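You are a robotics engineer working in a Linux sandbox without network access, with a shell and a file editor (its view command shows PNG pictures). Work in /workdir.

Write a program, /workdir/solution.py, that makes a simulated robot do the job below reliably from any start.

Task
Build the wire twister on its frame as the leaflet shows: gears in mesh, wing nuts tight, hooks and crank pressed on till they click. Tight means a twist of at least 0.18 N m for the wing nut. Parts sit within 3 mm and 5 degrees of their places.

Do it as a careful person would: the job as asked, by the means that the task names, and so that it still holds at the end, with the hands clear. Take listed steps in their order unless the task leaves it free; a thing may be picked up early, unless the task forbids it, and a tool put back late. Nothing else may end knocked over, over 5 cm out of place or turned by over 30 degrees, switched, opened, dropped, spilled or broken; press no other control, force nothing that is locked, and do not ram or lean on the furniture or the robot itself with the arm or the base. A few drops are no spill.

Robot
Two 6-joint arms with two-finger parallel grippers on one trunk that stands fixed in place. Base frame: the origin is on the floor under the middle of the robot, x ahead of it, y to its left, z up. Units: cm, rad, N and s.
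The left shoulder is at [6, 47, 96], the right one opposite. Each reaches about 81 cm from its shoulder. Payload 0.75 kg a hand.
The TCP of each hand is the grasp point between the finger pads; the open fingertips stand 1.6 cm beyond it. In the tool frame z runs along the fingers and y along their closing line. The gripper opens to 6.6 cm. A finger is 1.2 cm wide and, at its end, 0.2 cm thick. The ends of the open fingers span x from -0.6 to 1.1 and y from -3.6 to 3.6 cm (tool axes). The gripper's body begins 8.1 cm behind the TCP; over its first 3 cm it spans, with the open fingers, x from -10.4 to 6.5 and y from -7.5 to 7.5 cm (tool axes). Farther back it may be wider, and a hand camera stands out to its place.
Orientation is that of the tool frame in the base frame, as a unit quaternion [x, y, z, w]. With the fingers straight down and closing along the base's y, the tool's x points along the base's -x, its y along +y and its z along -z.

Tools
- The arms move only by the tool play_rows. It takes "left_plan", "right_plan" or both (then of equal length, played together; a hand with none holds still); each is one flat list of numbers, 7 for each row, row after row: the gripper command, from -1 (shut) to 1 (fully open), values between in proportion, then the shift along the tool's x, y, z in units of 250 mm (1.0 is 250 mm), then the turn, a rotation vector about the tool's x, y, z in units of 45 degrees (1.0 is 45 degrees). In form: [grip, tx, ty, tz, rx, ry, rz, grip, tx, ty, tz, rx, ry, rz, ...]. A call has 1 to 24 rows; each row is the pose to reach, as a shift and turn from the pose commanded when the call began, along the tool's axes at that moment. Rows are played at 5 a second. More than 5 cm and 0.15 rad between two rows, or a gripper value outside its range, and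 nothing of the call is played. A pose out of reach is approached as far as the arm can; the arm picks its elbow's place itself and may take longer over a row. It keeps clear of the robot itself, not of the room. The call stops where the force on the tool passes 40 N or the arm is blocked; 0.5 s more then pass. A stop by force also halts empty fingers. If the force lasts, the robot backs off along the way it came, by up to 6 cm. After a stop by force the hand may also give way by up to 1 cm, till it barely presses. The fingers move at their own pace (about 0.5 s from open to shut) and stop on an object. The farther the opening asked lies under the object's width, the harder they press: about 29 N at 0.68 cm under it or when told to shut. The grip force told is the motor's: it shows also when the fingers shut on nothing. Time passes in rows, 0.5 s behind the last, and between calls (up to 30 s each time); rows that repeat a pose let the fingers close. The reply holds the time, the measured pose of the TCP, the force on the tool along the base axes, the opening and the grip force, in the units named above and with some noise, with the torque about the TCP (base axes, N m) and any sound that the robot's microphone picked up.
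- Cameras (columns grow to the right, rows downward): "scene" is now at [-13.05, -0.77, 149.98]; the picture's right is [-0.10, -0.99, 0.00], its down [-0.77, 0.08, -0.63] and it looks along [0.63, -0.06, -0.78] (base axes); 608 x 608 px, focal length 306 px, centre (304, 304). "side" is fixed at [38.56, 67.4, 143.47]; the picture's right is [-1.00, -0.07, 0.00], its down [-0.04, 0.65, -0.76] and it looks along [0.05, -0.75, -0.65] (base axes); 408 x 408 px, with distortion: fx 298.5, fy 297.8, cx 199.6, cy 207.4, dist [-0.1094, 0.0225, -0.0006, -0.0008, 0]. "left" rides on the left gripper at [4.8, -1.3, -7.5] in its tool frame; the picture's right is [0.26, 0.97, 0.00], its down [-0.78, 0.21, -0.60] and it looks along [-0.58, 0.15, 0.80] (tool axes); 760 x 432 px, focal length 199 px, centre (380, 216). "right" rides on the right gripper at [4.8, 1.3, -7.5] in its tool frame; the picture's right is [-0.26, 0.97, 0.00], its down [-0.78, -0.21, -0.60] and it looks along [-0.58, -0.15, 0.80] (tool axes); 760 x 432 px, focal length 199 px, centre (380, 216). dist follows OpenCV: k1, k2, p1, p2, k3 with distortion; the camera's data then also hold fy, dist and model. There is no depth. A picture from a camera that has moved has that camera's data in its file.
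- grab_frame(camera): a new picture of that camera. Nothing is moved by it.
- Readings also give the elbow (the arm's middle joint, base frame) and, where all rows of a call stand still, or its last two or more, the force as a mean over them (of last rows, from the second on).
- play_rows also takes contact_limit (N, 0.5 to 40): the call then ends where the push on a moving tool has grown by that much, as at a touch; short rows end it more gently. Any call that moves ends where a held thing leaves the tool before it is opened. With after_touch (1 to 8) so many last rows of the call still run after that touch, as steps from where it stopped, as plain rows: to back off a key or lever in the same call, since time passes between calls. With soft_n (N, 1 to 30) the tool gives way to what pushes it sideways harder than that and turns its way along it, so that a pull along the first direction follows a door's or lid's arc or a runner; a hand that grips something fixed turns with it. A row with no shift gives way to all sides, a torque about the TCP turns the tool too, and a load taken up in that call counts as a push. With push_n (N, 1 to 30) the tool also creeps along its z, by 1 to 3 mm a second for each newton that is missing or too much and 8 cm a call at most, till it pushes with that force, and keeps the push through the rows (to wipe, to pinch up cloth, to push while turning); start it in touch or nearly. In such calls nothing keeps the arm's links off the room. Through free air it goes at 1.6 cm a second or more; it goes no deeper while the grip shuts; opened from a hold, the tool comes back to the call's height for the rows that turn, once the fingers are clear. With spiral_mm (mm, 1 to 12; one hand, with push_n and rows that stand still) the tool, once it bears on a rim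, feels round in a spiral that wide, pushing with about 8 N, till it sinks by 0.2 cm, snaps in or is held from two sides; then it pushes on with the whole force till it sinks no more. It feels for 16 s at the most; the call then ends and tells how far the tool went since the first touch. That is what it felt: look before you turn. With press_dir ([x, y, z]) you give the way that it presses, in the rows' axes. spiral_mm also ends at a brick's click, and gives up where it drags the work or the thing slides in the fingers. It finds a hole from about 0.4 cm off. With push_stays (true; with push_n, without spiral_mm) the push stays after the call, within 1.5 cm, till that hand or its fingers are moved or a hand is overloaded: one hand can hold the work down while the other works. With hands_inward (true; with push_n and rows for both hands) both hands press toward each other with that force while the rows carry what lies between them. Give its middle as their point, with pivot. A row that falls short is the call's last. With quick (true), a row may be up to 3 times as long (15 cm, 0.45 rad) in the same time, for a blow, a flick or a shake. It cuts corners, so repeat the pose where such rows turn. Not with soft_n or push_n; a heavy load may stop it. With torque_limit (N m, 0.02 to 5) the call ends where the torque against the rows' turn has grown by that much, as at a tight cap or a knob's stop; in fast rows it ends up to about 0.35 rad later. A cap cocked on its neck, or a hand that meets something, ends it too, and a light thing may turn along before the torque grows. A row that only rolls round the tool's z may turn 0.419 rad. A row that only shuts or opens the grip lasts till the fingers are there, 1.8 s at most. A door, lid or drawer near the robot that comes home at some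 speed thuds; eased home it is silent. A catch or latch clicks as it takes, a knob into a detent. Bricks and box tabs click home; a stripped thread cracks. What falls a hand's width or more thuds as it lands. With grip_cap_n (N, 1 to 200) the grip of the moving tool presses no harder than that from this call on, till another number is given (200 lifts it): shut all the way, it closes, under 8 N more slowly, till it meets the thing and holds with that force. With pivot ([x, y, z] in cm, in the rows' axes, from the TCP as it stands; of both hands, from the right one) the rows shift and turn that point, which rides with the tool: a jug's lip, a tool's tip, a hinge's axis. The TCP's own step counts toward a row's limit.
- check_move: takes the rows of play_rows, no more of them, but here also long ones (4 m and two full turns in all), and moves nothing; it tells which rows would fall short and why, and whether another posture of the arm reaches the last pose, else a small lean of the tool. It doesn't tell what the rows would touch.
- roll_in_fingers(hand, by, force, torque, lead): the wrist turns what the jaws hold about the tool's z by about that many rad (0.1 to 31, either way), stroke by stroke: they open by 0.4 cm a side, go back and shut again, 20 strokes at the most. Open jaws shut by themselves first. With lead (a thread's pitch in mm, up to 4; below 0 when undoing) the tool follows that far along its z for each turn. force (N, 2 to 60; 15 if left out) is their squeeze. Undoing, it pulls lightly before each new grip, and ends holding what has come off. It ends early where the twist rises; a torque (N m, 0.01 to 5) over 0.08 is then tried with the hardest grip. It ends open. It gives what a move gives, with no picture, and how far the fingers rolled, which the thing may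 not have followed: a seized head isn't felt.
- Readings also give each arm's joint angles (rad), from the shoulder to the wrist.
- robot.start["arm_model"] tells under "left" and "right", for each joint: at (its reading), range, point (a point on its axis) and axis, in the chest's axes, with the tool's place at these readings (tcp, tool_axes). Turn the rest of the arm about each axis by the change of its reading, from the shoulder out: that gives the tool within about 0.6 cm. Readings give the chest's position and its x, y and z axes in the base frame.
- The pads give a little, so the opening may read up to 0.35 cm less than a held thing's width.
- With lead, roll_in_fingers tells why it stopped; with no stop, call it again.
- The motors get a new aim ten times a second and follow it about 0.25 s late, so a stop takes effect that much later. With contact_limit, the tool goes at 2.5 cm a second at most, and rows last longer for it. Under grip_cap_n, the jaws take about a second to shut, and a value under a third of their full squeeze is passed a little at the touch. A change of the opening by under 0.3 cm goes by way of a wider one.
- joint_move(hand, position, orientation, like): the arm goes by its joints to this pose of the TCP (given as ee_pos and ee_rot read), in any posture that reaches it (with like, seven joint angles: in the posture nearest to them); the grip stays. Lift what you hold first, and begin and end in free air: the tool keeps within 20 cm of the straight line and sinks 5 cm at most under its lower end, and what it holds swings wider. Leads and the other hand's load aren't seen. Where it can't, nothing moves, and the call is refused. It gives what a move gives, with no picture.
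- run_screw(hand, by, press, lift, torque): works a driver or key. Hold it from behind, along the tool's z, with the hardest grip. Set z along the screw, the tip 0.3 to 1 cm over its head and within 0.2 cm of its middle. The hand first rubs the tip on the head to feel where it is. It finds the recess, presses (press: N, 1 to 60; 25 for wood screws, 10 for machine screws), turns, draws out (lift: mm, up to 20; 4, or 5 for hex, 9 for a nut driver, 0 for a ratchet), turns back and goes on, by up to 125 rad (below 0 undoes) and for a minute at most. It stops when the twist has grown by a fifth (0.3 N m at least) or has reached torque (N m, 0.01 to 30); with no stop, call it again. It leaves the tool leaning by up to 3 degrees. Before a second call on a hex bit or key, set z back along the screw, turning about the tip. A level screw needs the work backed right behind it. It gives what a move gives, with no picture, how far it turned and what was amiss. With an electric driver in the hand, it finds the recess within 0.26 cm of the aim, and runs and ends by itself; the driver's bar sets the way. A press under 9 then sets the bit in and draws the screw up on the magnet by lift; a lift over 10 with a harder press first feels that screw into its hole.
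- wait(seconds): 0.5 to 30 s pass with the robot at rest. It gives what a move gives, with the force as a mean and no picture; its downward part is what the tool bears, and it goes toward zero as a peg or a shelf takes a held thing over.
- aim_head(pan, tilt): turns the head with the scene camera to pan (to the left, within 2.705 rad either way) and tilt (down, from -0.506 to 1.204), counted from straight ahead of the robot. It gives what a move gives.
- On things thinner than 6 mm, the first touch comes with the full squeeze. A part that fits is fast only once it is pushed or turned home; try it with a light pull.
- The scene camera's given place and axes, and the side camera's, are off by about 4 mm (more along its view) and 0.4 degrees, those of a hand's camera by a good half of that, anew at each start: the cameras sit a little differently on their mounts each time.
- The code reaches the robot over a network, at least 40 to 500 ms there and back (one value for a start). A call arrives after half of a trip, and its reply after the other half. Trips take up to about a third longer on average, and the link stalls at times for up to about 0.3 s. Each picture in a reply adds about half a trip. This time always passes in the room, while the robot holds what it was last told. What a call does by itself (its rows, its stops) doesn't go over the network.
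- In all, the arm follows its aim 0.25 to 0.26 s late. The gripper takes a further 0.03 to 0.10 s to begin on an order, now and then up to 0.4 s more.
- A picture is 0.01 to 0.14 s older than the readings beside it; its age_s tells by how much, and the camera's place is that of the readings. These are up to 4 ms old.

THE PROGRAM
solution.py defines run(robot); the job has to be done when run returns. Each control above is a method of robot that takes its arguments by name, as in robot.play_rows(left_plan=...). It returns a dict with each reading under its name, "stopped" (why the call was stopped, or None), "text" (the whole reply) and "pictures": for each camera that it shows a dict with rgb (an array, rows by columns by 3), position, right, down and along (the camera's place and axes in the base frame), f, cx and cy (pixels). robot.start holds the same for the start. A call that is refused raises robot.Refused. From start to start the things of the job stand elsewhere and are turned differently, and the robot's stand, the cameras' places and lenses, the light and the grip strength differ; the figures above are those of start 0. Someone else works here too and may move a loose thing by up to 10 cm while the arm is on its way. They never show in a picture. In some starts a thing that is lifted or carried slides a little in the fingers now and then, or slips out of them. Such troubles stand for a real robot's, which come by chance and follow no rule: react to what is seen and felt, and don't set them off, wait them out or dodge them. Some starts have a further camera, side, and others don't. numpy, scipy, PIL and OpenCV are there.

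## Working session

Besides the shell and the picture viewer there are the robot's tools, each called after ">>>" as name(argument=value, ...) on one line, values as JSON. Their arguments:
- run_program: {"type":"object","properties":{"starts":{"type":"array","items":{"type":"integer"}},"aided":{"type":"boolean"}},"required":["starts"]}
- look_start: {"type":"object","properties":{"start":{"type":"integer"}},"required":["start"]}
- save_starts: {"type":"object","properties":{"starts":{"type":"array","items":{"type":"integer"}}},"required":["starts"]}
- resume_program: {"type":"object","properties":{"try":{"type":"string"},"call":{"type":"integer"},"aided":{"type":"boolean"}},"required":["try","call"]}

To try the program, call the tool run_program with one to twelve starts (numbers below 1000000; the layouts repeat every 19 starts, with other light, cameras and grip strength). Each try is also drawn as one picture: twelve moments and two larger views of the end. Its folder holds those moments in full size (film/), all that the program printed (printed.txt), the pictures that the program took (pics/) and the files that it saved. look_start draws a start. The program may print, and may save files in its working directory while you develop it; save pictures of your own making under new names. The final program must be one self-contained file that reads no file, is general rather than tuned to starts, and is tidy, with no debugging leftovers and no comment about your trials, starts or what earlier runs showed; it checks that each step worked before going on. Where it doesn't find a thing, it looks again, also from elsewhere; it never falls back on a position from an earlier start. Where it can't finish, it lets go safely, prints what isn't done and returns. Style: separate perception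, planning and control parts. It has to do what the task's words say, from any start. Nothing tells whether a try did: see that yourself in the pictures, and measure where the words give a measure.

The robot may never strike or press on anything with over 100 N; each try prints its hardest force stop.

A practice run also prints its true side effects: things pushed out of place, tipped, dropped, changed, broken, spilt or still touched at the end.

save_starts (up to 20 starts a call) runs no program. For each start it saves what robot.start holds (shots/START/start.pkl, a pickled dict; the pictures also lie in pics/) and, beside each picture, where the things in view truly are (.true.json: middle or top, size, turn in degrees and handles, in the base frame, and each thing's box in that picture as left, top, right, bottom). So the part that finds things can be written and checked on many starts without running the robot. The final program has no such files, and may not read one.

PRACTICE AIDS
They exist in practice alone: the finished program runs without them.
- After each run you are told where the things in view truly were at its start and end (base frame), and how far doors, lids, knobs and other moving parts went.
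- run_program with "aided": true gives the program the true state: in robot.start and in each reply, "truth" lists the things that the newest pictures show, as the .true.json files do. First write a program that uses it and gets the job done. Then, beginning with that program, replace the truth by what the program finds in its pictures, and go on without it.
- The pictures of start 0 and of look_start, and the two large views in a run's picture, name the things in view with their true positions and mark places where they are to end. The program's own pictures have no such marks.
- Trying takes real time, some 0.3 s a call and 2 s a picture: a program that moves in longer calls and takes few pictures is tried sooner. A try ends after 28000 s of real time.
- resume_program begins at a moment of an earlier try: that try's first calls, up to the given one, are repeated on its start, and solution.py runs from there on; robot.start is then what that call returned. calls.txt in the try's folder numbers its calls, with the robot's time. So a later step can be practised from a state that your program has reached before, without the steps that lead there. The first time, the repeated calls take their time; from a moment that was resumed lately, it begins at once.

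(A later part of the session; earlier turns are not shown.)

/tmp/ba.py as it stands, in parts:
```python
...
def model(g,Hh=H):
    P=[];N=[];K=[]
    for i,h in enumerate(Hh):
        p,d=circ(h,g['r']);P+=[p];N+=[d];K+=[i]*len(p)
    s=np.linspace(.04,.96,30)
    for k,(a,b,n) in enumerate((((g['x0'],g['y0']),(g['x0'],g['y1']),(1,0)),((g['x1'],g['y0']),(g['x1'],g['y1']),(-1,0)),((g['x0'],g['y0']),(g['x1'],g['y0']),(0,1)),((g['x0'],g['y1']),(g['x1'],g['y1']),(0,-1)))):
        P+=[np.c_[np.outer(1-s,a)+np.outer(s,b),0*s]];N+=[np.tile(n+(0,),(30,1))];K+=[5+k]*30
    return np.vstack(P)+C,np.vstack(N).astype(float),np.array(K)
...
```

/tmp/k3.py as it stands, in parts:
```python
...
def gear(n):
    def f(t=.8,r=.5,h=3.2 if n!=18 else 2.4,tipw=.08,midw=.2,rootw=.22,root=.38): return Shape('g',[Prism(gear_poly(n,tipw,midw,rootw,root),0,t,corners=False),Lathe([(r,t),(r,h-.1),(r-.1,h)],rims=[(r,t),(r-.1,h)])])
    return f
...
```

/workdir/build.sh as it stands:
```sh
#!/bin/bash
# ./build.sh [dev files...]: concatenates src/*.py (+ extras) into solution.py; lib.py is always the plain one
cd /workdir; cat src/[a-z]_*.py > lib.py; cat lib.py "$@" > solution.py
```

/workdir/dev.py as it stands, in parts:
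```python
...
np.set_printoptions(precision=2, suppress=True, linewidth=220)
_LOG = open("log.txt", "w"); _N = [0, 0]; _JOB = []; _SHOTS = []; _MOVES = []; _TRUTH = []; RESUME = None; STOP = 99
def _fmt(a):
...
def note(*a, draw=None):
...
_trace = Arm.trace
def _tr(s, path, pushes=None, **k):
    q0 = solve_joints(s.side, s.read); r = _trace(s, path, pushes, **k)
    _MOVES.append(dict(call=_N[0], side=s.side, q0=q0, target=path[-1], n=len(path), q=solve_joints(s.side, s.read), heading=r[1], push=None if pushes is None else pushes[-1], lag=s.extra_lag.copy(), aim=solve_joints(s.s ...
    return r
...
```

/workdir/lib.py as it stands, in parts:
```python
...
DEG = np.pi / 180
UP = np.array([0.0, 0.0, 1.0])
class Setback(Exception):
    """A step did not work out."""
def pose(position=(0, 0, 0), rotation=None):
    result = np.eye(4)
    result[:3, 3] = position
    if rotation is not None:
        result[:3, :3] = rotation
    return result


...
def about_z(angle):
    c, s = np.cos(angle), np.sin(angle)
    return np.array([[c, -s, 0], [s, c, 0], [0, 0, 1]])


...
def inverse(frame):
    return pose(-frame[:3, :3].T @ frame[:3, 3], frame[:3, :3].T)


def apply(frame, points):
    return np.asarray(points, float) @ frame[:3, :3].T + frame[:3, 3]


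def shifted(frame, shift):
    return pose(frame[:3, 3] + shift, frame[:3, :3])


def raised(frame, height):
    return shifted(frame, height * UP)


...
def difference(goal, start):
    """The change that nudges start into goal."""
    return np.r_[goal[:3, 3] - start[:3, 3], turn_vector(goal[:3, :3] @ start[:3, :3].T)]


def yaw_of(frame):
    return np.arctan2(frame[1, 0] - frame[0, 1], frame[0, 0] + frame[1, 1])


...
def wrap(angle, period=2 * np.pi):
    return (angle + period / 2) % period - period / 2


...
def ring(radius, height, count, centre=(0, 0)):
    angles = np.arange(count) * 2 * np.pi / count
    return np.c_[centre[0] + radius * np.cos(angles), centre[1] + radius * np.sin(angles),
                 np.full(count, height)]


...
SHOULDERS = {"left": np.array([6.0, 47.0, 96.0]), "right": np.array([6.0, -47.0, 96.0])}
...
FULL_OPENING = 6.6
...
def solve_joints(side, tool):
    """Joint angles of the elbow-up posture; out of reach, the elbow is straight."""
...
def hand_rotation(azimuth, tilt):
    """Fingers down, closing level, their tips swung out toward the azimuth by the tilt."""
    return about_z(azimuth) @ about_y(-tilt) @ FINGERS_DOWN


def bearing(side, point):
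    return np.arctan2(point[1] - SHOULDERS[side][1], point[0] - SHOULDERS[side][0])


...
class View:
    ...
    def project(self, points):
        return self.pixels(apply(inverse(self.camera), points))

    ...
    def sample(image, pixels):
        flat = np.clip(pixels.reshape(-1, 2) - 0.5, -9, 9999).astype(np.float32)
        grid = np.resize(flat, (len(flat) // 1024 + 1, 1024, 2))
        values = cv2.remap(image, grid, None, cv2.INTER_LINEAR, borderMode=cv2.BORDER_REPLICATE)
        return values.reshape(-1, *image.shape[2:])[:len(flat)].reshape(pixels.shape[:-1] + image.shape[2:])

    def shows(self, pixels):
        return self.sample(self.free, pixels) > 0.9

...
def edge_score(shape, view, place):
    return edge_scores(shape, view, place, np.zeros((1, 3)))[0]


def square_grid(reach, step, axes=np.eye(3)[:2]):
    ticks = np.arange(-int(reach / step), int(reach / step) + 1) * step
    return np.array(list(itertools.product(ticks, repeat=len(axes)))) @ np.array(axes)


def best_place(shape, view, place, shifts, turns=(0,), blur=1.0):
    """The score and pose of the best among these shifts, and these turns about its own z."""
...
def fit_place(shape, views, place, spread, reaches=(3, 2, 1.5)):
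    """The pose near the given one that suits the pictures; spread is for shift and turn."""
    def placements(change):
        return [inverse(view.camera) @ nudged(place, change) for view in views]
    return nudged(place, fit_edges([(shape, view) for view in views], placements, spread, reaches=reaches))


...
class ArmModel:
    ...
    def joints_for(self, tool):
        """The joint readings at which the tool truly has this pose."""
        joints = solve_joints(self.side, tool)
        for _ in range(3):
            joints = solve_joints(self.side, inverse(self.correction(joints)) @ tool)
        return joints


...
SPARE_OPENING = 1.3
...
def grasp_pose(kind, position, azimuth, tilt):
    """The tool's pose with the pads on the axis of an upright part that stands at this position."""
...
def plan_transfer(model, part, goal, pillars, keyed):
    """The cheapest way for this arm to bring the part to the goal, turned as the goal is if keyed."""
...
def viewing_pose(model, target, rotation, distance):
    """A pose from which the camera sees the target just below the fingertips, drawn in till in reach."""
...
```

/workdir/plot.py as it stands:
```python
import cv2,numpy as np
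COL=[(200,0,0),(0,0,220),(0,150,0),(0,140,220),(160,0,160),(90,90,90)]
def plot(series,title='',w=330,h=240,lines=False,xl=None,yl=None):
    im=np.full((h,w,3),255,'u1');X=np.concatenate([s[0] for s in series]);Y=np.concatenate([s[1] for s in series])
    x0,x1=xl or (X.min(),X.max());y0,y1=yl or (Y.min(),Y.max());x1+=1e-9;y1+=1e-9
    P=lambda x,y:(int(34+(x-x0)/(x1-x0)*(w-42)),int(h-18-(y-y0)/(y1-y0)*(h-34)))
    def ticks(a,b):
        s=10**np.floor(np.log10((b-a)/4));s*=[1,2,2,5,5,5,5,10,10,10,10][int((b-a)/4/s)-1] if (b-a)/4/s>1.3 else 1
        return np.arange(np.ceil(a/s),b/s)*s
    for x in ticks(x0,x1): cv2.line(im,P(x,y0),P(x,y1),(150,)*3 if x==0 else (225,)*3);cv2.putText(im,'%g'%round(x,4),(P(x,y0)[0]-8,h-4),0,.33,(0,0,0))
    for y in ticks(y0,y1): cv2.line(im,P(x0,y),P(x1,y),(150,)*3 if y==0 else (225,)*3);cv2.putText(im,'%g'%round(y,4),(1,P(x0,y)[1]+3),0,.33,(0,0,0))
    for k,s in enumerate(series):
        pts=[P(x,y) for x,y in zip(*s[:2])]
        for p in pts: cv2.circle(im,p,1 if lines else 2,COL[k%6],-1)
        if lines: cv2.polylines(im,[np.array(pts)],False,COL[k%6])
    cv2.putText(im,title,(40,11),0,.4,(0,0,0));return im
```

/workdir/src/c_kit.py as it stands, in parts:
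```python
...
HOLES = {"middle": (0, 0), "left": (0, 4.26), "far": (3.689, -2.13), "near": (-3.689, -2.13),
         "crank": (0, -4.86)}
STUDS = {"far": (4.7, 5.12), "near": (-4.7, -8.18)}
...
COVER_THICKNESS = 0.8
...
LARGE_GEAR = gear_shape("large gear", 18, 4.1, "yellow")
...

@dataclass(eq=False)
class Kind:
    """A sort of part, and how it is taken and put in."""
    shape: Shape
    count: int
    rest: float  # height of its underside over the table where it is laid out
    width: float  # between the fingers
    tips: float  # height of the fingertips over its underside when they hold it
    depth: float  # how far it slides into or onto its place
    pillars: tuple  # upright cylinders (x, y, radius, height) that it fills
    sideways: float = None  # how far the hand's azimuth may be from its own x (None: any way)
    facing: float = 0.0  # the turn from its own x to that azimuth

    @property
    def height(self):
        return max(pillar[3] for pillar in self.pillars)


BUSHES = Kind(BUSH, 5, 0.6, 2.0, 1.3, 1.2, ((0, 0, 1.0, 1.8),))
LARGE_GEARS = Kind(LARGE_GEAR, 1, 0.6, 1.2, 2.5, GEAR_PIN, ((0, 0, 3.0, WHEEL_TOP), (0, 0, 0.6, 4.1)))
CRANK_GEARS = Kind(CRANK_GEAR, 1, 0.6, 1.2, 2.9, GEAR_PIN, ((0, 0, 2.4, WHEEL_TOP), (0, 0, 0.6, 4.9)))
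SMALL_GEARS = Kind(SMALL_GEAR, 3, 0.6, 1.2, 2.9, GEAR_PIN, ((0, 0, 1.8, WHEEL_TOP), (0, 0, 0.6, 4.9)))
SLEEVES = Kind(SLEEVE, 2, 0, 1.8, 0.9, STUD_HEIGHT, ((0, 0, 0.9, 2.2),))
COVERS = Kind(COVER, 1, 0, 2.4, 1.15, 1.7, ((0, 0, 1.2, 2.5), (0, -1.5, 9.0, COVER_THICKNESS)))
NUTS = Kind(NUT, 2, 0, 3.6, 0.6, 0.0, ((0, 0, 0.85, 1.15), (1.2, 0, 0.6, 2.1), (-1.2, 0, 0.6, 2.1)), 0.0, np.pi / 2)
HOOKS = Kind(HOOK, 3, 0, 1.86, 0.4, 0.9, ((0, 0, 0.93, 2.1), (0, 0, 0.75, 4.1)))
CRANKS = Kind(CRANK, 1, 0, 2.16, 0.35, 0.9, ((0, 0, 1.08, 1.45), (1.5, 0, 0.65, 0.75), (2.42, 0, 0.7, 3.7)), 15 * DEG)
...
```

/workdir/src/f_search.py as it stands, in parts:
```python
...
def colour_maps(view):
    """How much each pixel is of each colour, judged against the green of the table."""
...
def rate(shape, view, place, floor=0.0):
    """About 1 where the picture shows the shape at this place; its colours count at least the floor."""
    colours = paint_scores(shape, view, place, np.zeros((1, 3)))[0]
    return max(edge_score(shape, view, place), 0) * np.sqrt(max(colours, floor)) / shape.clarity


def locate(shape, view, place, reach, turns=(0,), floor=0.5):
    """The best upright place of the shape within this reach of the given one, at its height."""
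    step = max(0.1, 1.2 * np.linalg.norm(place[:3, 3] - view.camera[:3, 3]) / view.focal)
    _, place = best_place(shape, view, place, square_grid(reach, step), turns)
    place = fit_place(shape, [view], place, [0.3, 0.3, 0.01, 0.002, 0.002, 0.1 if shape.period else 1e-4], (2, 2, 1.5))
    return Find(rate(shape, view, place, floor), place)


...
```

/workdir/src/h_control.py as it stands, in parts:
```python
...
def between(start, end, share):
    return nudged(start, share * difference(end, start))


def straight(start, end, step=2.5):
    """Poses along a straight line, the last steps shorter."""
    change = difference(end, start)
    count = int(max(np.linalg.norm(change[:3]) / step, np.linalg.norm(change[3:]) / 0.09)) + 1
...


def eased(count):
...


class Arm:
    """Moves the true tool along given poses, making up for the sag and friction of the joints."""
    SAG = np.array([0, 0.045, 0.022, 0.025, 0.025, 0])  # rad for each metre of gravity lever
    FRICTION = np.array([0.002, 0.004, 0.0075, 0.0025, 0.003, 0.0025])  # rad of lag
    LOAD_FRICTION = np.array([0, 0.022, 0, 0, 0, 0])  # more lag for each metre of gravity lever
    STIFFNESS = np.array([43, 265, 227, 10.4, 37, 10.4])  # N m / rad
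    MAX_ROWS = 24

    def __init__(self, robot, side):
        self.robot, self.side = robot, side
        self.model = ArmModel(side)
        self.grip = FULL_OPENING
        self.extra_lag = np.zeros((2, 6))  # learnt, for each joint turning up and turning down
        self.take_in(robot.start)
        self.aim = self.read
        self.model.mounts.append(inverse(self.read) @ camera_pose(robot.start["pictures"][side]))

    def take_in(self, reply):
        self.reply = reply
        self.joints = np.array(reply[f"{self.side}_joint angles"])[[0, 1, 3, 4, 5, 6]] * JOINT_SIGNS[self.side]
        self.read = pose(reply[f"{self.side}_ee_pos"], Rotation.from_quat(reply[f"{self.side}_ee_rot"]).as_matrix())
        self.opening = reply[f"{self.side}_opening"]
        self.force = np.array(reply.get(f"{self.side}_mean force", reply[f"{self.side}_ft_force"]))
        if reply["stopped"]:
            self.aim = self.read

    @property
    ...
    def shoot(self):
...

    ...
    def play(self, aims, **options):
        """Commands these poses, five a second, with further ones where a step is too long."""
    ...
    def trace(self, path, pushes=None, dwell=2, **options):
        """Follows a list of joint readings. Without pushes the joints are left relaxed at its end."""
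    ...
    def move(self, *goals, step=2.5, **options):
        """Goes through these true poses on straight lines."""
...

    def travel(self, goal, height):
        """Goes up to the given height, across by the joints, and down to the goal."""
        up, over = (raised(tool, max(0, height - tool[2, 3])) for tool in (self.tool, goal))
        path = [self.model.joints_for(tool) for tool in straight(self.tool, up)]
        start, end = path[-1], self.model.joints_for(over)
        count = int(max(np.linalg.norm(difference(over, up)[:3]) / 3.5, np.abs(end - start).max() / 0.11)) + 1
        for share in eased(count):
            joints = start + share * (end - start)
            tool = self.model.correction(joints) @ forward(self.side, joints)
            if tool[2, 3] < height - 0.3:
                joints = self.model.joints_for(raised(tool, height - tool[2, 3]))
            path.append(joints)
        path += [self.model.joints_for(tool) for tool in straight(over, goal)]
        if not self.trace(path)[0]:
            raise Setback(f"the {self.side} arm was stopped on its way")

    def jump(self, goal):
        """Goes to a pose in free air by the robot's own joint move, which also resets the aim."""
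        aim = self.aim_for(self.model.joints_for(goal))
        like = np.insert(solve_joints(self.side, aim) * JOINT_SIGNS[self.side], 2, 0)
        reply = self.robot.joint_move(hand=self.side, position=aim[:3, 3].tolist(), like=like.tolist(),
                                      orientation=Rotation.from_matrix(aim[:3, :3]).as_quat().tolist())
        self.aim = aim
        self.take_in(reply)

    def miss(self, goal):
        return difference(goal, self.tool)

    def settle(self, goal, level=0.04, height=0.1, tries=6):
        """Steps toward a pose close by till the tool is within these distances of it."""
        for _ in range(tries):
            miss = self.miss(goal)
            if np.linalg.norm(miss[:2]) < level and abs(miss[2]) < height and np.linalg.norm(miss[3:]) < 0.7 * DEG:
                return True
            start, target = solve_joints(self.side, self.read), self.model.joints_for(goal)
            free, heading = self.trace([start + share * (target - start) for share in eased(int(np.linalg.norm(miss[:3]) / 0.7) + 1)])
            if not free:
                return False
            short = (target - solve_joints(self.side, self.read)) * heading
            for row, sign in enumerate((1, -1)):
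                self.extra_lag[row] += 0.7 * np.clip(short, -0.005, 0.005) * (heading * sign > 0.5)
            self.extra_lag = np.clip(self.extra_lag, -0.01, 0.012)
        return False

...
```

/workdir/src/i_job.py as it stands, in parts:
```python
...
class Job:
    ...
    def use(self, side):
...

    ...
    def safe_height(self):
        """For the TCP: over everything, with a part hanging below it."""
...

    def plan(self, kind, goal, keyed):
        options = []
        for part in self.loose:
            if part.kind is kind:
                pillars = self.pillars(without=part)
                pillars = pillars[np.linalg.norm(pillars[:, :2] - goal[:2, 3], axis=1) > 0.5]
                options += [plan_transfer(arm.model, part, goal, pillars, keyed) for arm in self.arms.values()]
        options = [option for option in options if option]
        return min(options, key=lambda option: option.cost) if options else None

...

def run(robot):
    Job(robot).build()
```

```bash
cd /workdir && sed 's/\.00//g' runs/015_start0/log.txt
```

```text
c40 (0 0 -1) [0.4 0.1 -0.7 mm 0.0 0.1 -0.1 deg] [-10.05  -6.46   7.63] (0.12 -0.08 0.02) d (-1.56 27.77 -2.10 1.35 2.63 -0.17) T (0.22 -2.98 0.50 0.10 1.54 -0)
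c41 (0 0 -3) [0.4 0.1 -0.6 mm -0.1 -0.0 -0.1 deg] [-10.58  -6.8   10.22] (0.02 -0.18 0.03) d (0.44 30.63 4.04 -3.57 3.52 3.83) T (0.23 -4.56 -0.27 -0.03 1.45 -0.06)
c42 (0 0 -6) [0.2 -0.1 -0.6 mm 0.2 -0.2 -0.2 deg] [-3.   -1.82 13.27] (-0.09 0.19 0) d (-1.56 33.91 15.76 0.05 2.37 1.83) T (0.12 -7.71 -3.54 0.11 -0.08 0.02)
c43 (0 0 -12) [0.3 -0.1 -0.4 mm 0.4 0.1 -0.0 deg] [ 4.85  3.08 16.99] (-0.13 0.20 0) d (-1.56 48.47 23.18 3.29 17.05 -2.17) T (-0.11 -11.68 -7.43 0.05 -2.05 0.01)
c44 (0 0 -20) [1.1 0.5 -0.3 mm 0.5 -0.1 -0.0 deg] [ 5.05  4.04 24.48] (0.18 -0.27 0) d (-1.56 67.88 35.75 -0.39 25.63 -2.17) T (0.33 -17.15 -10.82 0.18 -3.24 -0.01)
c45 (1 -1 -20) [1.6 1.1 -0.2 mm 1.3 0.1 -0.2 deg] [-2.44  1.76 24.27] (0.13 -0.16 -0.01) d (-27.33 71.70 30.41 -3.84 24.08 -9.17) T (1.80 -15.58 -8.52 0.48 -1.71 0.01)
c46 (-1 1 -20) [1.5 1.2 -0.4 mm 0.2 -0.5 0.0 deg] [14.15  6.69 24.95] (-0.22 -0.11 0.08) d (21.22 72.06 31.10 9.06 29.18 1.83) T (-1.47 -18.65 -13.19 -0.46 -4.63 -0.16)
c47 (2 2 -20) [1.6 1.2 -0.3 mm 0.2 -0.4 -0.2 deg] [-4.43 -3.65 24.7 ] (0.04 -0.11 -0.03) d (8.40 70.06 25.32 -4.78 13.74 6.83) T (-0.37 -14.94 -7.26 0.02 -0.77 0.02)
c48 (-2 -2 -20) [2.5 1.7 0.0 mm 1.1 -0.5 -0.2 deg] [11.79  9.24 25.87] (-0.09 0.21 0.03) d (-11.51 71.70 39.19 -7.99 29.53 -2.17) T (0.67 -18.93 -13.13 0.31 -4.35 -0.01)
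c49 (0 0 -12) [2.5 1.7 -0.0 mm 0.9 -0.7 -0.2 deg] [ 2.82  2.37 21.7 ] (-0.36 0.36 0.01) d (-1.56 50.47 22.18 1.29 1.05 1.83) T (0.25 -14.02 -8.20 0.05 -1.67 -0.03)
c50 (0 0 -6) [1.5 1.1 -0.3 mm 0.6 -0.4 -0.2 deg] [-0.27 -0.36 16.39] (-0.33 0.29 0.04) d (0.44 37.91 10.76 0.05 -3.63 3.83) T (-0.05 -10.01 -5.27 -0.07 -0.64 -0.07)
c51 (0 0 0) [-0.9 -0.3 -0.6 mm -0.0 0.3 -0.2 deg] [4.42 2.78 7.48] (-0.15 0.36 0.01) d (0.44 19.35 3.33 -0.19 0.68 4.83) T (-0.11 -5.34 -3.75 0.09 -1.13 0.03)
c55 (0 0 -1) [-1.4 -0.9 -1.2 mm -0.2 0.3 0.1 deg] [1.97 1.5  6.33] (-0.17 0.24 0.01) d (-0.59 21.44 4.65 5.52 4.97 -5.85) T (-0.19 -4.33 -2.86 0.03 -0.83 0.02)
c56 (0 0 -3) [-1.3 -0.8 -1.2 mm -0.2 0.3 0.2 deg] [3.78 3.29 7.83] (-0.11 0.18 0.03) d (-0.59 25.44 10.02 4.93 9.03 -5.85) T (-0.16 -5.85 -4.27 0.03 -1.50 0)
c57 (0 0 -6) [-1.2 -0.6 -1.2 mm 0.0 0.2 -0.2 deg] [ 1.75  1.7  10.88] (-0.11 -0.01 0.06) d (1.41 32.94 18.07 -2.94 11.12 6.15) T (0.06 -7.57 -4.82 -0.06 -1.55 -0.10)
c58 (0 0 -12) [0.1 0.5 -0.9 mm 0.2 -0.0 -0.1 deg] [11.54 11.48 14.87] (-0.06 0.15 0.02) d (-0.59 50.94 23.18 -0.70 26.30 3.15) T (0.13 -12.49 -10.33 0.14 -4.20 0.02)
c59 (0 0 -20) [0.9 1.5 -1.0 mm 0.8 -0.4 -0.0 deg] [12.38 12.01 23.85] (-0.07 0.09 0.02) d (-0.59 70.94 40.65 1.96 36.54 -3.85) T (-0 -18.61 -14.06 0.08 -5.38 -0.01)
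c60 (1 -1 -20) [1.1 1.9 -1.0 mm 1.3 -0.5 -0.4 deg] [ 5.57  9.33 26.49] (-0.08 0.21 0) d (-22.37 70.92 41.62 -9.61 31.20 4.15) T (1.85 -19.09 -12.97 0.45 -4.42 0.05)
c61 (-1 1 -20) [1.3 1.8 -1.3 mm 0.9 -0.8 0.1 deg] [-0.21 -3.77 25.81] (0.11 -0.44 0.07) d (21.20 70.96 41.68 10.54 27.88 -0.85) T (-1.61 -16.94 -9.38 -0.43 -2.74 -0.19)
c62 (2 2 -20) [1.3 1.8 -1.1 mm 1.1 -0.7 -0.1 deg] [-1.12 -1.71 27.77] (-0.17 0.24 0.03) d (-0.03 67.09 41.97 2.85 11.92 -2.85) T (-0.26 -17.69 -9.67 0.05 -2.38 0)
c63 (-2 -2 -20) [1.5 2.0 -1.1 mm 1.2 -0.7 -0.2 deg] [ 9.16  8.71 24.81] (0.33 -0.33 0) d (-1.15 70.79 49.34 4.08 35.16 -3.85) T (-0.10 -19.01 -13.62 0.06 -5.27 -0)
c64 (0 0 -12) [1.4 2.1 -1.2 mm 1.1 -0.7 -0.1 deg] [ 0.15 -0.28 22.21] (-0.18 0.23 0.03) d (-0.59 50.94 30.18 6.30 1.30 -3.85) T (-0.17 -14.35 -8.12 0.03 -2.10 -0.01)
c65 (0 0 -6) [0.7 1.1 -1.2 mm 0.7 -0.5 -0.0 deg] [-8.94 -9.05 15.35] (-0.07 0.09 0.03) d (-0.59 33.94 18.07 4.06 -5.88 -2.85) T (-0.13 -7.84 -1.97 -0.01 0.56 -0.02)
c66 (0 0 0) [-0.9 -0.4 -1.5 mm -0.1 -0.2 0.2 deg] [-5.42 -5.15  6.09] (-0.13 0.08 0.03) d (1.41 17.94 7.97 -3.19 -8.06 1.15) T (0.09 -2.61 0.01 -0.03 0.70 -0.04)
c70 (0 0 -1) [-0.1 -0.7 -1.0 mm -0.1 0.2 0.1 deg] [5.23 2.98 6.27] (-0.13 0.27 0.05) d (-0.89 19.99 -0.30 -3.73 4.50 -3.22) T (-0.53 -4.56 -3.62 0.33 -1.17 0.04)
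c71 (0 0 -3) [0.0 -0.5 -1.0 mm 0.2 0.1 -0.2 deg] [-9.29 -5.43  7.05] (0.15 -0.19 -0.06) d (-1.89 21.59 9.63 -7.05 0.16 -3.22) T (0.90 -2.69 0.66 0.26 1.47 0)
c72 (0 0 -6) [0.1 -0.7 -0.9 mm 0.3 0.5 -0.5 deg] [11.33  8.31  9.94] (-0.11 0.23 0.06) d (-3.89 31.49 7.03 -13.52 11.14 2.78) T (-0.31 -8.23 -7.34 0.74 -2.88 0.01)
c73 (0 0 -12) [1.1 0.1 -0.6 mm 1.5 1.2 -1.4 deg] [ 7.19  6.62 14.76] (0.24 -0.22 -0.04) d (-8.89 47.28 15.83 -12.47 14.09 0.78) T (0.37 -10.97 -8.18 1 -2.85 -0.01)
c74 (0 0 -20) [1.8 0.6 -0.4 mm 2.7 1.8 -2.4 deg] [ 0.12  3.72 23.59] (0.19 -0.26 -0.09) d (-15.89 65.67 29.56 -19.74 18.71 0.78) T (1.63 -15.04 -8.83 1.35 -1.86 0.03)
c75 (1 -1 -20) [2.0 1.0 -0.2 mm 3.2 2.2 -3.0 deg] [-1.16  5.21 24.24] (-0.03 0.27 0.04) d (-39.86 65.49 31.21 -26.95 14.91 2.78) T (2.95 -14.85 -8.44 1.69 -1.24 0.04)
c76 (-1 1 -20) [2.2 1.4 -0.4 mm 2.5 1.4 -2.5 deg] [ 4.74  3.2  22.82] (-0.12 -0.15 0.04) d (5.08 65.84 31.92 -7.52 14.50 5.78) T (-0.25 -14.89 -9.35 0.71 -2.28 -0.10)
c77 (2 2 -20) [2.0 1.4 -0.2 mm 2.5 1.4 -2.2 deg] [ 3.03  3.17 26.94] (-0.20 0.23 0.08) d (-10.48 63.85 27.84 -14.28 2 0.78) T (0.43 -16.81 -9.95 1.10 -1.84 -0.02)
c78 (-2 -2 -20) [2.4 1.6 -0.1 mm 3.2 1.8 -2.8 deg] [ 8.65  9.97 25.45] (0.05 0.12 -0.03) d (-22.31 67.48 36.29 -23.19 25.41 -1.22) T (1.40 -17.59 -12.27 1.64 -3.56 0.07)
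c79 (0 0 -12) [2.3 2.1 -0.4 mm 2.2 0.7 -1.6 deg] [-0.05  0.8  19.34] (-0.16 0.09 0.08) d (-8.89 45.28 20.83 -4.47 -3.91 -3.22) T (0.48 -11.63 -6.34 0.74 -0.81 -0.06)
c80 (0 0 -6) [0.9 1.6 -0.6 mm 1.3 0.3 -1.0 deg] [-1.79 -1.08 13.32] (-0.27 0.27 0.11) d (-3.89 30.49 14.03 1.48 -6.86 -3.22) T (0.28 -7.36 -3.41 0.41 0.14 -0.04)
c81 (0 0 0) [-0.7 0.1 -0.9 mm -0.1 0.2 0.0 deg] [ 0.09 -0.18  4.69] (-0.11 0.09 0.04) d (1.11 16.69 2.23 2.43 -0.82 0.78) T (-0.08 -2.72 -1.42 0.12 -0.10 -0.02)
```

```bash
cd /workdir
python3 - <<'E'
p='src/h_control.py';s=open(p).read()
s=s.replace('STIFFNESS = np.array([43, 265, 227, 10.4, 37, 10.4])','STIFFNESS = np.array([75, 280, 300, 65, 70, 30])')
s=s.replace('''        self.take_in(robot.start)
        self.aim = self.read
''','''        self.take_in(robot.start)
        self.aim = self.read  # the commanded pose, by dead reckoning
        self.aim_is_known = False
''')
s=s.replace('''        if reply["stopped"]:
            self.aim = self.read
''','''        if reply["stopped"] or "out of reach" in reply["text"]:
            self.aim, self.aim_is_known = self.read, False
''')
s=s.replace('''        up, over = (raised(tool, max(0, height - tool[2, 3])) for tool in (self.tool, goal))
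''','''        up, over = (raised(tool, max(0, height - tool[2, 3])) for tool in (self.tool, goal))
        if not self.aim_is_known:
            self.move(raised(up, 2))
            self.jump(raised(up, 4))
            up = self.tool
''')
s=s.replace('''        self.aim = aim
        self.take_in(reply)

    def miss''','''        self.aim, self.aim_is_known = aim, True
        self.take_in(reply)

    def miss''')
a=s.index('    def settle(');
s=s[:a]+'''    def settle(self, goal, level=0.08, height=0.2, tries=4):
        """Steps toward a pose close by till the tool is within these distances of it."""
        for _ in range(tries):
            miss = self.miss(goal)
            if np.linalg.norm(miss[:2]) < level and abs(miss[2]) < height and np.linalg.norm(miss[3:]) < 0.8 * DEG:
                return True
            start, target = solve_joints(self.side, self.read), self.model.joints_for(goal)
            count = int(np.linalg.norm(miss[:3]) / 0.7) + 1
            free, heading = self.trace([start + share * (target - start) for share in eased(count)])
            if not free:
                return False
            short = (target - solve_joints(self.side, self.read)) * heading
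            for row, sign in enumerate((1, -1)):
                self.extra_lag[row] += 0.2 * np.clip(short, -0.006, 0.006) * (heading * sign > 0.5)
            self.extra_lag = np.clip(self.extra_lag, -0.01, 0.012)
        return False

    def lower(self, goal, force, step=0.25, dwell=3):
        """Goes slowly to a pose below, and ends pressing down with this force."""
        path = [self.model.joints_for(tool) for tool in straight(self.tool, goal, step)]
        rise = np.arange(1, int(force / 2.5) + 2)
        pushes = [0 * UP] * len(path) + [-force * UP * share for share in rise / rise[-1]]
        return self.trace(path + path[-1:] * len(rise), pushes, dwell)[0]

    def wiggle(self, middle, radius, force, twist=0.0, pivot=None):
        """Rubs round a pose while pressing down, and turns to and fro about an upright through the pivot."""
        pivot = middle[:3, 3] if pivot is None else pivot
        path, pushes = [], []
        for index in range(1, 19):
            share, along = min(index / 2, 1, (18 - index) / 2), about_z(index * np.pi / 4)
            swing = pose(pivot, about_z(twist * np.sin(index * np.pi / 9))) @ pose(-pivot)
            path.append(self.model.joints_for(shifted(swing @ middle, share * radius * along[:, 0])))
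            pushes.append(force * (0.3 * share * along[:, 1] - UP))
        return self.trace(path, pushes)[0]

    def relax(self):
        self.trace([solve_joints(self.side, self.read)], dwell=0)

    def set_grip(self, opening):
        self.grip = float(np.clip(opening, 0, FULL_OPENING))
        self.play([self.aim] * 2)


'''
open(p,'w').write(s)

p='src/f_search.py';s=open(p).read()
s+='''def bare_table(view, spots, radius):
    """For each spot on the table, the share of its surroundings that is seen to be bare."""
    pixels = view.project(spots[:, None] + np.vstack([ring(radius * share, 0, 12) for share in (0.25, 0.6, 1)]))
    return np.mean((view.sample(colour_maps(view)["table"], pixels) > 0.5) & view.shows(pixels), axis=1)


'''
open(p,'w').write(s)

p='src/c_kit.py';s=open(p).read()
s=s.replace('''@dataclass(eq=False)
class Part:''','''@dataclass(eq=False)
class Slot:
    """A place on the frame, and the kind of part that belongs there."""
    name: str
    kind: Kind
    spot: tuple
    height: float


COVER_TOP = 2.2 + COVER_THICKNESS
SLOTS = ([Slot(f"{name} bush", BUSHES, HOLES[name], -1.2) for name in ("crank", "far", "middle", "near", "left")]
         + [Slot("large gear", LARGE_GEARS, HOLES["middle"], -0.8)]
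         + [Slot(f"{name} gear", SMALL_GEARS, HOLES[name], -0.8) for name in ("left", "far", "near")]
         + [Slot("crank gear", CRANK_GEARS, HOLES["crank"], -0.8)]
         + [Slot(f"{name} sleeve", SLEEVES, spot, 0) for name, spot in STUDS.items()]
         + [Slot("cover", COVERS, HOLES["middle"], 2.2)]
         + [Slot(f"{name} wing nut", NUTS, spot, COVER_TOP) for name, spot in STUDS.items()]
         + [Slot(f"{name} hook", HOOKS, HOLES[name], COVER_TOP + 0.1) for name in ("left", "far", "near")]
         + [Slot("crank", CRANKS, HOLES["crank"], COVER_TOP + 0.1)])


@dataclass(eq=False)
class Part:''')
open(p,'w').write(s)

p='src/i_job.py';s=open(p).read()
a=s.index('    def plan(self');b=s.index('def run(robot)')
s=s[:a]+'''    def plan(self, parts, goal, keyed, sides=tuple(SHOULDERS)):
        options = []
        for part in parts:
            pillars = self.pillars(without=part)
            pillars = pillars[np.linalg.norm(pillars[:, :2] - goal[:2, 3], axis=1) > 0.5]
            options += [plan_transfer(self.arms[side].model, part, goal, pillars, keyed) for side in sides]
        return min(filter(None, options), key=lambda option: option.cost, default=None)

    def pick(self, transfer):
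        """Takes the part; returns its pose in the tool's axes."""
        part, kind, arm = transfer.part, transfer.part.kind, self.use(transfer.side)
        shape, planned_yaw = kind.shape, yaw_of(part.place)
        spread = [0.3, 0.3, 0.1, 0.002, 0.002, 0.1 if shape.period else 1e-4]
        note("PLAN", shape.name, transfer.side, np.array([transfer.tilt, transfer.pick_azimuth, transfer.place_azimuth]) / DEG, transfer.cost)

        def grasp():
            turned = wrap(yaw_of(part.place) - planned_yaw, shape.period) if shape.period else 0
            return grasp_pose(kind, part.place[:3, 3], transfer.pick_azimuth + turned, transfer.tilt)

        arm.grip = kind.width + SPARE_OPENING
        middle = raised(part.place, kind.tips)[:3, 3]
        arm.travel(viewing_pose(arm.model, middle, grasp()[:3, :3], 17), self.safe_height())
        views = [arm.shoot().view()]
        find = locate(shape, views[0], part.place, 1.0, np.arange(-9, 10, 3) * DEG if shape.period else (0,))
        note("look", find.score, difference(find.place, part.place), draw=(shape, views[0], find.place))
        if find.score < 0.5:
            raise Setback(f"the {shape.name} is gone")
        part.place = find.place
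        hover = min(kind.height, 2.6 + kind.tips) - kind.tips + 0.9
        arm.move(raised(grasp(), hover + 1), raised(grasp(), hover))
        views.append(arm.shoot().view())
        part.place = fit_place(shape, views, locate(shape, views[1], part.place, 0.4).place, spread)
        note("hover", [rate(shape, view, part.place, 0.5) for view in views], difference(part.place, find.place), part.place[:3, 3],
             draw=(shape, views[1], part.place))
        arm.settle(raised(grasp(), hover - 0.5), 0.15, 0.4, 2)
        arm.settle(raised(grasp(), 0.3), 0.15, 0.3, 1)
        arm.settle(grasp(), 0.12, 0.12, 5)
        miss = arm.miss(grasp())
        arm.set_grip(0)
        held = inverse(arm.tool) @ part.place
        note("closed", miss, arm.opening, arm.miss(grasp()), held[:3, 3])
        if abs(arm.opening - kind.width + 0.1) > 0.35:
            raise Setback(f"the fingers missed the {shape.name}")
        held[1, 3] = 0
        self.loose.remove(part)
        arm.move(raised(arm.tool, 2.2), step=0.8)
        return held

    def check_held(self, arm, kind, held):
        shot = arm.shoot()
        shot.opening = max(shot.opening, kind.width)
        view, tool = shot.view(), shot.tool()
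        shape = kind.shape
        spread = [0.1, 0.1, 0.03, 0.002, 0.002, 0.03 if shape.period else 1e-4]
        near = fit_place(shape, [view], tool @ held, spread, (1.5, 1.5))
        _, far = best_place(shape, view, tool @ held, square_grid(0.5, 0.06, [tool[:3, 0]]), blur=0.8)
        far = fit_place(shape, [view], far, spread, (2, 1.5, 1.5))
        scores = [edge_score(shape, view, place) for place in (tool @ held, near, far)]
        place = far if scores[2] > scores[1] + 0.15 else between(tool @ held, near, 0.5)
        note("held", arm.opening, scores, (inverse(tool) @ near)[:3, 3] - held[:3, 3], (inverse(tool) @ far)[:3, 3] - held[:3, 3],
             difference(place, tool @ held), draw=(shape, view, place))
        return inverse(tool) @ place

    def carry(self, transfer, held, goal, keyed, height):
        """Brings the held part to this height over the goal; returns the tool's pose with it seated."""
        kind, arm = transfer.part.kind, self.arms[transfer.side]
        wanted = yaw_of(grasp_pose(kind, goal[:3, 3], transfer.place_azimuth, transfer.tilt) @ held)
        goal = pose(goal[:3, 3], about_z(wanted + (wrap(yaw_of(goal) - wanted, kind.shape.period) if keyed else 0)))
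        arm.travel(raised(goal @ inverse(held), height), self.safe_height())
        return goal, self.check_held(arm, kind, held)

    def slide_in(self, arm, seat, depth, twist=0.0, pivot=None):
        """Lowers the held part into or onto its place; returns how far it stayed short."""
        def height():
            return -arm.miss(seat)[2]

        arm.settle(raised(seat, depth + 0.4), 0.08, 0.25, 5)
        note("mouth miss", arm.miss(raised(seat, depth + 0.4)))
        arm.lower(raised(seat, depth - 0.25), 1.0)
        note("lowered", arm.miss(raised(seat, depth)), arm.force)
        for radius in (0.1, 0.2):
            if height() > depth - 0.22:
                arm.wiggle(raised(seat, height() - 0.15), radius, 1.5, twist / 3, pivot)
                note("rubbed", arm.miss(raised(seat, depth)), arm.force)
        if height() > depth - 0.22:
            return height()
        arm.lower(seat, 1.5)
        note("pressed", arm.miss(seat), arm.force)
        for radius in (0.05, 0.12):
            if height() > 0.2:
                arm.wiggle(raised(seat, height() - 0.2), radius, 2.5, twist, pivot)
                arm.lower(seat, 2)
                note("wiggled", arm.miss(seat), arm.force)
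        return height()

    def let_go(self, arm, kind):
        arm.relax()
        arm.set_grip(kind.width + SPARE_OPENING)
        arm.move(raised(arm.tool, max(3.0, kind.height - kind.tips + 1)), step=1.2)

    def free_spots(self, side):
        """Bare spots of the table between the arms, the most open first."""
        arm, middle = self.use(side), np.array([40.0, 0, self.table])
        arm.grip = 0
        spots = middle + square_grid(10, 1.0)
        bare = np.zeros(len(spots))
        for y in (4, -4):
            arm.travel(viewing_pose(arm.model, middle + (0, y, 0), hand_rotation(bearing(side, middle), 10 * DEG), 26), self.safe_height())
            bare = np.maximum(bare, bare_table(arm.shoot().view(), spots, 3.0))
        pillars = np.vstack([self.pillars(), np.r_[apply(self.frame, (0, -1.5, 0))[:2], 12, 0]])
        room = (np.linalg.norm(spots[:, None, :2] - pillars[:, :2], axis=2) - pillars[:, 2]).min(1)
        reach = np.max([np.linalg.norm(spots[:, :2] - shoulder[:2], axis=1) for shoulder in SHOULDERS.values()], 0)
        merit = np.minimum(room, 6) - 0.3 * np.maximum(reach - 57, 0)
        return [spots[index] for index in np.argsort(-merit) if bare[index] > 0.95 and room[index] > 3]

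    def hand_over(self, kind, side):
        """Has the other arm set a part of this kind down where this arm can take it."""
        other = next(name for name in SHOULDERS if name != side)
        for spot in self.free_spots(other)[:12:3]:
            yaw = bearing(side, spot) - kind.facing
            goal, keyed = pose(spot, about_z(yaw)), kind.sideways is not None
            transfer = self.plan([part for part in self.loose if part.kind is kind], goal, keyed, [other])
            if transfer:
                break
        else:
            raise Setback(f"there is no way to pass a {kind.shape.name} to the {side} hand")
        note("relay at", spot)
        arm = self.arms[other]
        goal, held = self.carry(transfer, self.pick(transfer), goal, keyed, 1.2)
        arm.lower(goal @ inverse(held), 1.0)
        self.loose.append(Part(kind, pose(spot, (arm.tool @ held)[:3, :3] if False else goal[:3, :3])))
        self.let_go(arm, kind)

    def fetch(self, kind, goal, keyed):
        """A plan to bring a part to the goal, after passing one from arm to arm if that is easier."""
        transfer = self.plan([part for part in self.loose if part.kind is kind], goal, keyed)
        if transfer is None or (transfer.tilt > 40 * DEG and kind in (SLEEVES, NUTS)):
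            side = min(SHOULDERS, key=lambda name: np.linalg.norm(SHOULDERS[name] - goal[:3, 3]))
            self.hand_over(kind, side)
            transfer = self.plan([part for part in self.loose if part.kind is kind], goal, keyed)
        if transfer is None:
            raise Setback(f"no hand can bring a {kind.shape.name} to its place")
        return transfer

    def meshing_yaw(self, kind, spot):
        """The turn on the frame at which a gear on this spot meshes with the large gear."""
        large = next(part for part in self.built if part.kind is LARGE_GEARS)
        toward, period = np.arctan2(spot[1], spot[0]), kind.shape.period
        phase = (yaw_of(large.place) - yaw_of(self.frame) - toward) / LARGE_GEAR.period
        return toward + np.pi + (0.5 - phase) * period

    def install(self, slot):
        kind = slot.kind
        meshes = kind in (SMALL_GEARS, CRANK_GEARS)
        keyed = meshes or kind is COVERS
        goal = self.frame @ pose((*slot.spot, slot.height), about_z(self.meshing_yaw(kind, slot.spot) if meshes else 0))
        transfer = self.fetch(kind, goal, keyed)
        arm = self.arms[transfer.side]
        goal, held = self.carry(transfer, self.pick(transfer), goal, keyed, kind.depth + 1.2)
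        twist = kind.shape.period / 3 if meshes else 2 * DEG * keyed
        for _ in range(3):
            short = self.slide_in(arm, goal @ inverse(held), kind.depth, twist, goal[:3, 3])
            if short < 0.45:
                break
            arm.move(raised(goal @ inverse(held), kind.depth + 1.0), step=0.8)
            held = self.check_held(arm, kind, held)
        else:
            raise Setback(f"the {slot.name} does not go in")
        self.let_go(arm, kind)
        view = arm.shoot().view()
        find = locate(kind.shape, view, goal, 0.3)
        note("placed", find.score, difference(find.place, goal), draw=(kind.shape, view, find.place))
        self.built.append(Part(kind, pose(goal[:3, 3], find.place[:3, :3])))
        for large in self.built:
            if meshes and large.kind is LARGE_GEARS:
                find = locate(LARGE_GEAR, view, large.place, 0.1, np.arange(-9, 10, 2) * DEG)
                note("large", find.score, difference(find.place, large.place), draw=(LARGE_GEAR, view, find.place))
                large.place = pose(large.place[:3, 3], find.place[:3, :3])

    def steps(self):
        yield self.calibrate,
        yield self.survey,
        for slot in SLOTS:
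            yield self.install, slot

    def build(self):
        for step, *arguments in self.steps():
            step(*arguments)


'''+s[b:]
open(p,'w').write(s)
E
sed -i 's/STOP = 99$/STOP = 14/' dev.py; grep -n "STOP =" dev.py; ./build.sh dev.py; python3 -c "import solution"; rm -f log.txt
```

```text
6:_LOG = open("log.txt", "w"); _N = [0, 0]; _JOB = []; _SHOTS = []; _MOVES = []; _TRUTH = []; RESUME = None; STOP = 14
```

>>> run_program(starts=[0,4], aided=true)

```text
start 0: the program ran to its end; ended at 234 s after 77 calls; force stops 0; side effects: tw bush4 is still touched; picture: runs/016_start0/film.png
truly, at the start (base frame, cm): flanged bush middle [35.6, 25.4, 75.5], turned -86.0 degrees; flanged bush middle [36.0, 20.4, 75.5], turned -86.0 degrees; flanged bush middle [36.4, 15.5, 75.5], turned -86.0 degrees; flanged bush middle [36.7, 10.5, 75.5], turned -86.0 degrees; flanged bush middle [37.1, 5.5, 75.5], turned -86.0 degrees; large gear middle [67.1, -22.8, 76.6], turned -85.0 degrees; small gear middle [57.2, -22.3, 77.0], turned -85.0 degrees; small gear middle [61.1, -27.8, 77.0], turned -85.0 degrees; small gear middle [58.2, -33.8, 77.0], turned -85.0 degrees; crank gear middle [67.8, -31.6, 77.0], turned -85.0 degrees; spacer sleeve middle [46.9, 29.6, 75.1], turned -109.0 degrees; spacer sleeve middle [51.8, 22.5, 75.1], turned -58.0 degrees; gear cover middle [62.8, 15.4, 75.2], turned -93.0 degrees; wing nut middle [42.2, -22.3, 75.0], turned -79.0 degrees; wing nut middle [46.2, -18.9, 75.0], turned -93.0 degrees; wire hook middle [47.6, -40.6, 76.1], turned -94.0 degrees
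truly, at the end (base frame, cm): flanged bush middle [35.6, 25.4, 75.5], turned -86.0 degrees; flanged bush middle [36.0, 20.4, 75.5], turned -86.0 degrees; flanged bush middle [36.3, 15.4, 75.5], turned -86.0 degrees; flanged bush middle [36.7, 10.4, 75.5], turned -86.0 degrees; flanged bush middle [56.5, -8.4, 78.0], turned -107.0 degrees; large gear middle [67.1, -22.8, 76.6], turned -85.0 degrees; small gear middle [57.2, -22.3, 77.0], turned -85.0 degrees; small gear middle [61.1, -27.8, 77.0], turned -85.0 degrees; small gear middle [58.2, -33.8, 77.0], turned -85.0 degrees; crank gear middle [67.8, -31.6, 77.0], turned -85.0 degrees; spacer sleeve middle [46.9, 29.6, 75.1], turned -109.0 degrees; spacer sleeve middle [51.8, 22.5, 75.1], turned -58.0 degrees; gear cover middle [62.8, 15.4, 75.2], turned -93.0 degrees; wing nut middle [42.2, -22.3, 75.0], turned -79.0 degrees; wing nut middle [46.2, -18.9, 75.0], turned -93.0 degrees; wire hook middle [47.6, -40.6, 76.1], turned -94.0 degrees

    ~~~~~~~~~^^^^^^^^^^^^^^^^^^^^^^^^^^^^^^^^^
  File "solution.py", line 1114, in lower
    return self.trace(path + path[-1:] * len(rise), pushes, dwell)[0]
           ~~~~~~~~~~^^^^^^^^^^^^^^^^^^^^^^^^^^^^^^^^^^^^^^^^^^^^^
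TypeError: _tr() takes from 2 to 3 positional arguments but 4 were given

start 4: the program ran to its end; ended at 248 s after 78 calls; force stops 0; side effects: tw bush4 is still touched; picture: runs/016_start4/film.png
truly, at the start (base frame, cm): flanged bush middle [43.6, 22.9, 75.5], turned -107.0 degrees; flanged bush middle [42.1, 18.1, 75.5], turned -107.0 degrees; flanged bush middle [40.7, 13.3, 75.5], turned -107.0 degrees; flanged bush middle [39.2, 8.5, 75.5], turned -107.0 degrees; flanged bush middle [37.7, 3.7, 75.5], turned -107.0 degrees; large gear middle [64.7, -23.9, 76.6], turned -99.0 degrees; small gear middle [55.2, -21.0, 77.0], turned -99.0 degrees; small gear middle [57.7, -27.3, 77.0], turned -99.0 degrees; small gear middle [53.5, -32.5, 77.0], turned -99.0 degrees; crank gear middle [63.4, -32.6, 77.0], turned -99.0 degrees; spacer sleeve middle [49.8, 28.5, 75.1], turned -106.0 degrees; spacer sleeve middle [67.3, 29.2, 75.1], turned -74.0 degrees; gear cover middle [59.3, 16.5, 75.2], turned -99.0 degrees; wing nut middle [43.1, -17.9, 75.0], turned -63.0 degrees; wing nut middle [47.8, -21.7, 75.0], turned -99.0 degrees; wire hook middle [42.2, -34.2, 76.1], turned -85.0 degrees
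truly, at the end (base frame, cm): flanged bush middle [43.6, 22.8, 75.5], turned -107.0 degrees; flanged bush middle [42.1, 18.0, 75.5], turned -107.0 degrees; flanged bush middle [40.6, 13.2, 75.5], turned -107.0 degrees; flanged bush middle [39.2, 8.5, 75.5], turned -107.0 degrees; flanged bush middle [56.5, -8.4, 77.8], turned -127.0 degrees; large gear middle [64.7, -23.9, 76.6], turned -99.0 degrees; small gear middle [55.2, -21.0, 77.0], turned -99.0 degrees; small gear middle [57.7, -27.3, 77.0], turned -99.0 degrees; small gear middle [53.5, -32.5, 77.0], turned -99.0 degrees; crank gear middle [63.4, -32.6, 77.0], turned -99.0 degrees; spacer sleeve middle [49.8, 28.5, 75.1], turned -106.0 degrees; spacer sleeve middle [67.3, 29.2, 75.1], turned -74.0 degrees; gear cover middle [59.3, 16.5, 75.2], turned -99.0 degrees; wing nut middle [43.1, -17.9, 75.0], turned -63.0 degrees; wing nut middle [47.8, -21.7, 75.0], turned -99.0 degrees; wire hook middle [42.2, -34.2, 76.1], turned -85.0 degrees

    ~~~~~~~~~^^^^^^^^^^^^^^^^^^^^^^^^^^^^^^^^^
  File "solution.py", line 1114, in lower
    return self.trace(path + path[-1:] * len(rise), pushes, dwell)[0]
           ~~~~~~~~~~^^^^^^^^^^^^^^^^^^^^^^^^^^^^^^^^^^^^^^^^^^^^^
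TypeError: _tr() takes from 2 to 3 positional arguments but 4 were given
```

```bash
cd /workdir && sed -i 's/def _tr(s, path, pushes=None, \*\*k):/def _tr(s, path, pushes=None, dwell=2, **k):/; s/r = _trace(s, path, pushes, \*\*k)/r = _trace(s, path, pushes, dwell, **k)/' dev.py && ./build.sh dev.py && cat > lg.sh <<'E'
#!/bin/bash
# ./lg.sh RUN [from-call] [to-call]: compact log
awk -v a=${2:-0} -v b=${3:-99999} '{n=substr($1,2)+0; if ($1 !~ /^c[0-9]+$/ || (n>=a && n<=b)) print}' /workdir/runs/$1/log.txt | grep -v "stock" | sed 's/ -\?0\.[0-3] -\?0\.[0-3] -\?0\.[0-3] deg//g; s/ mm\]/]/g; s/ mm yaw -\?0 tilt 0//; s/  */ /g; s/-0\.0\b/0/g; s/\b0\./\./g' | cut -c1-220
E
chmod +x lg.sh
```

```text
(no output)
```

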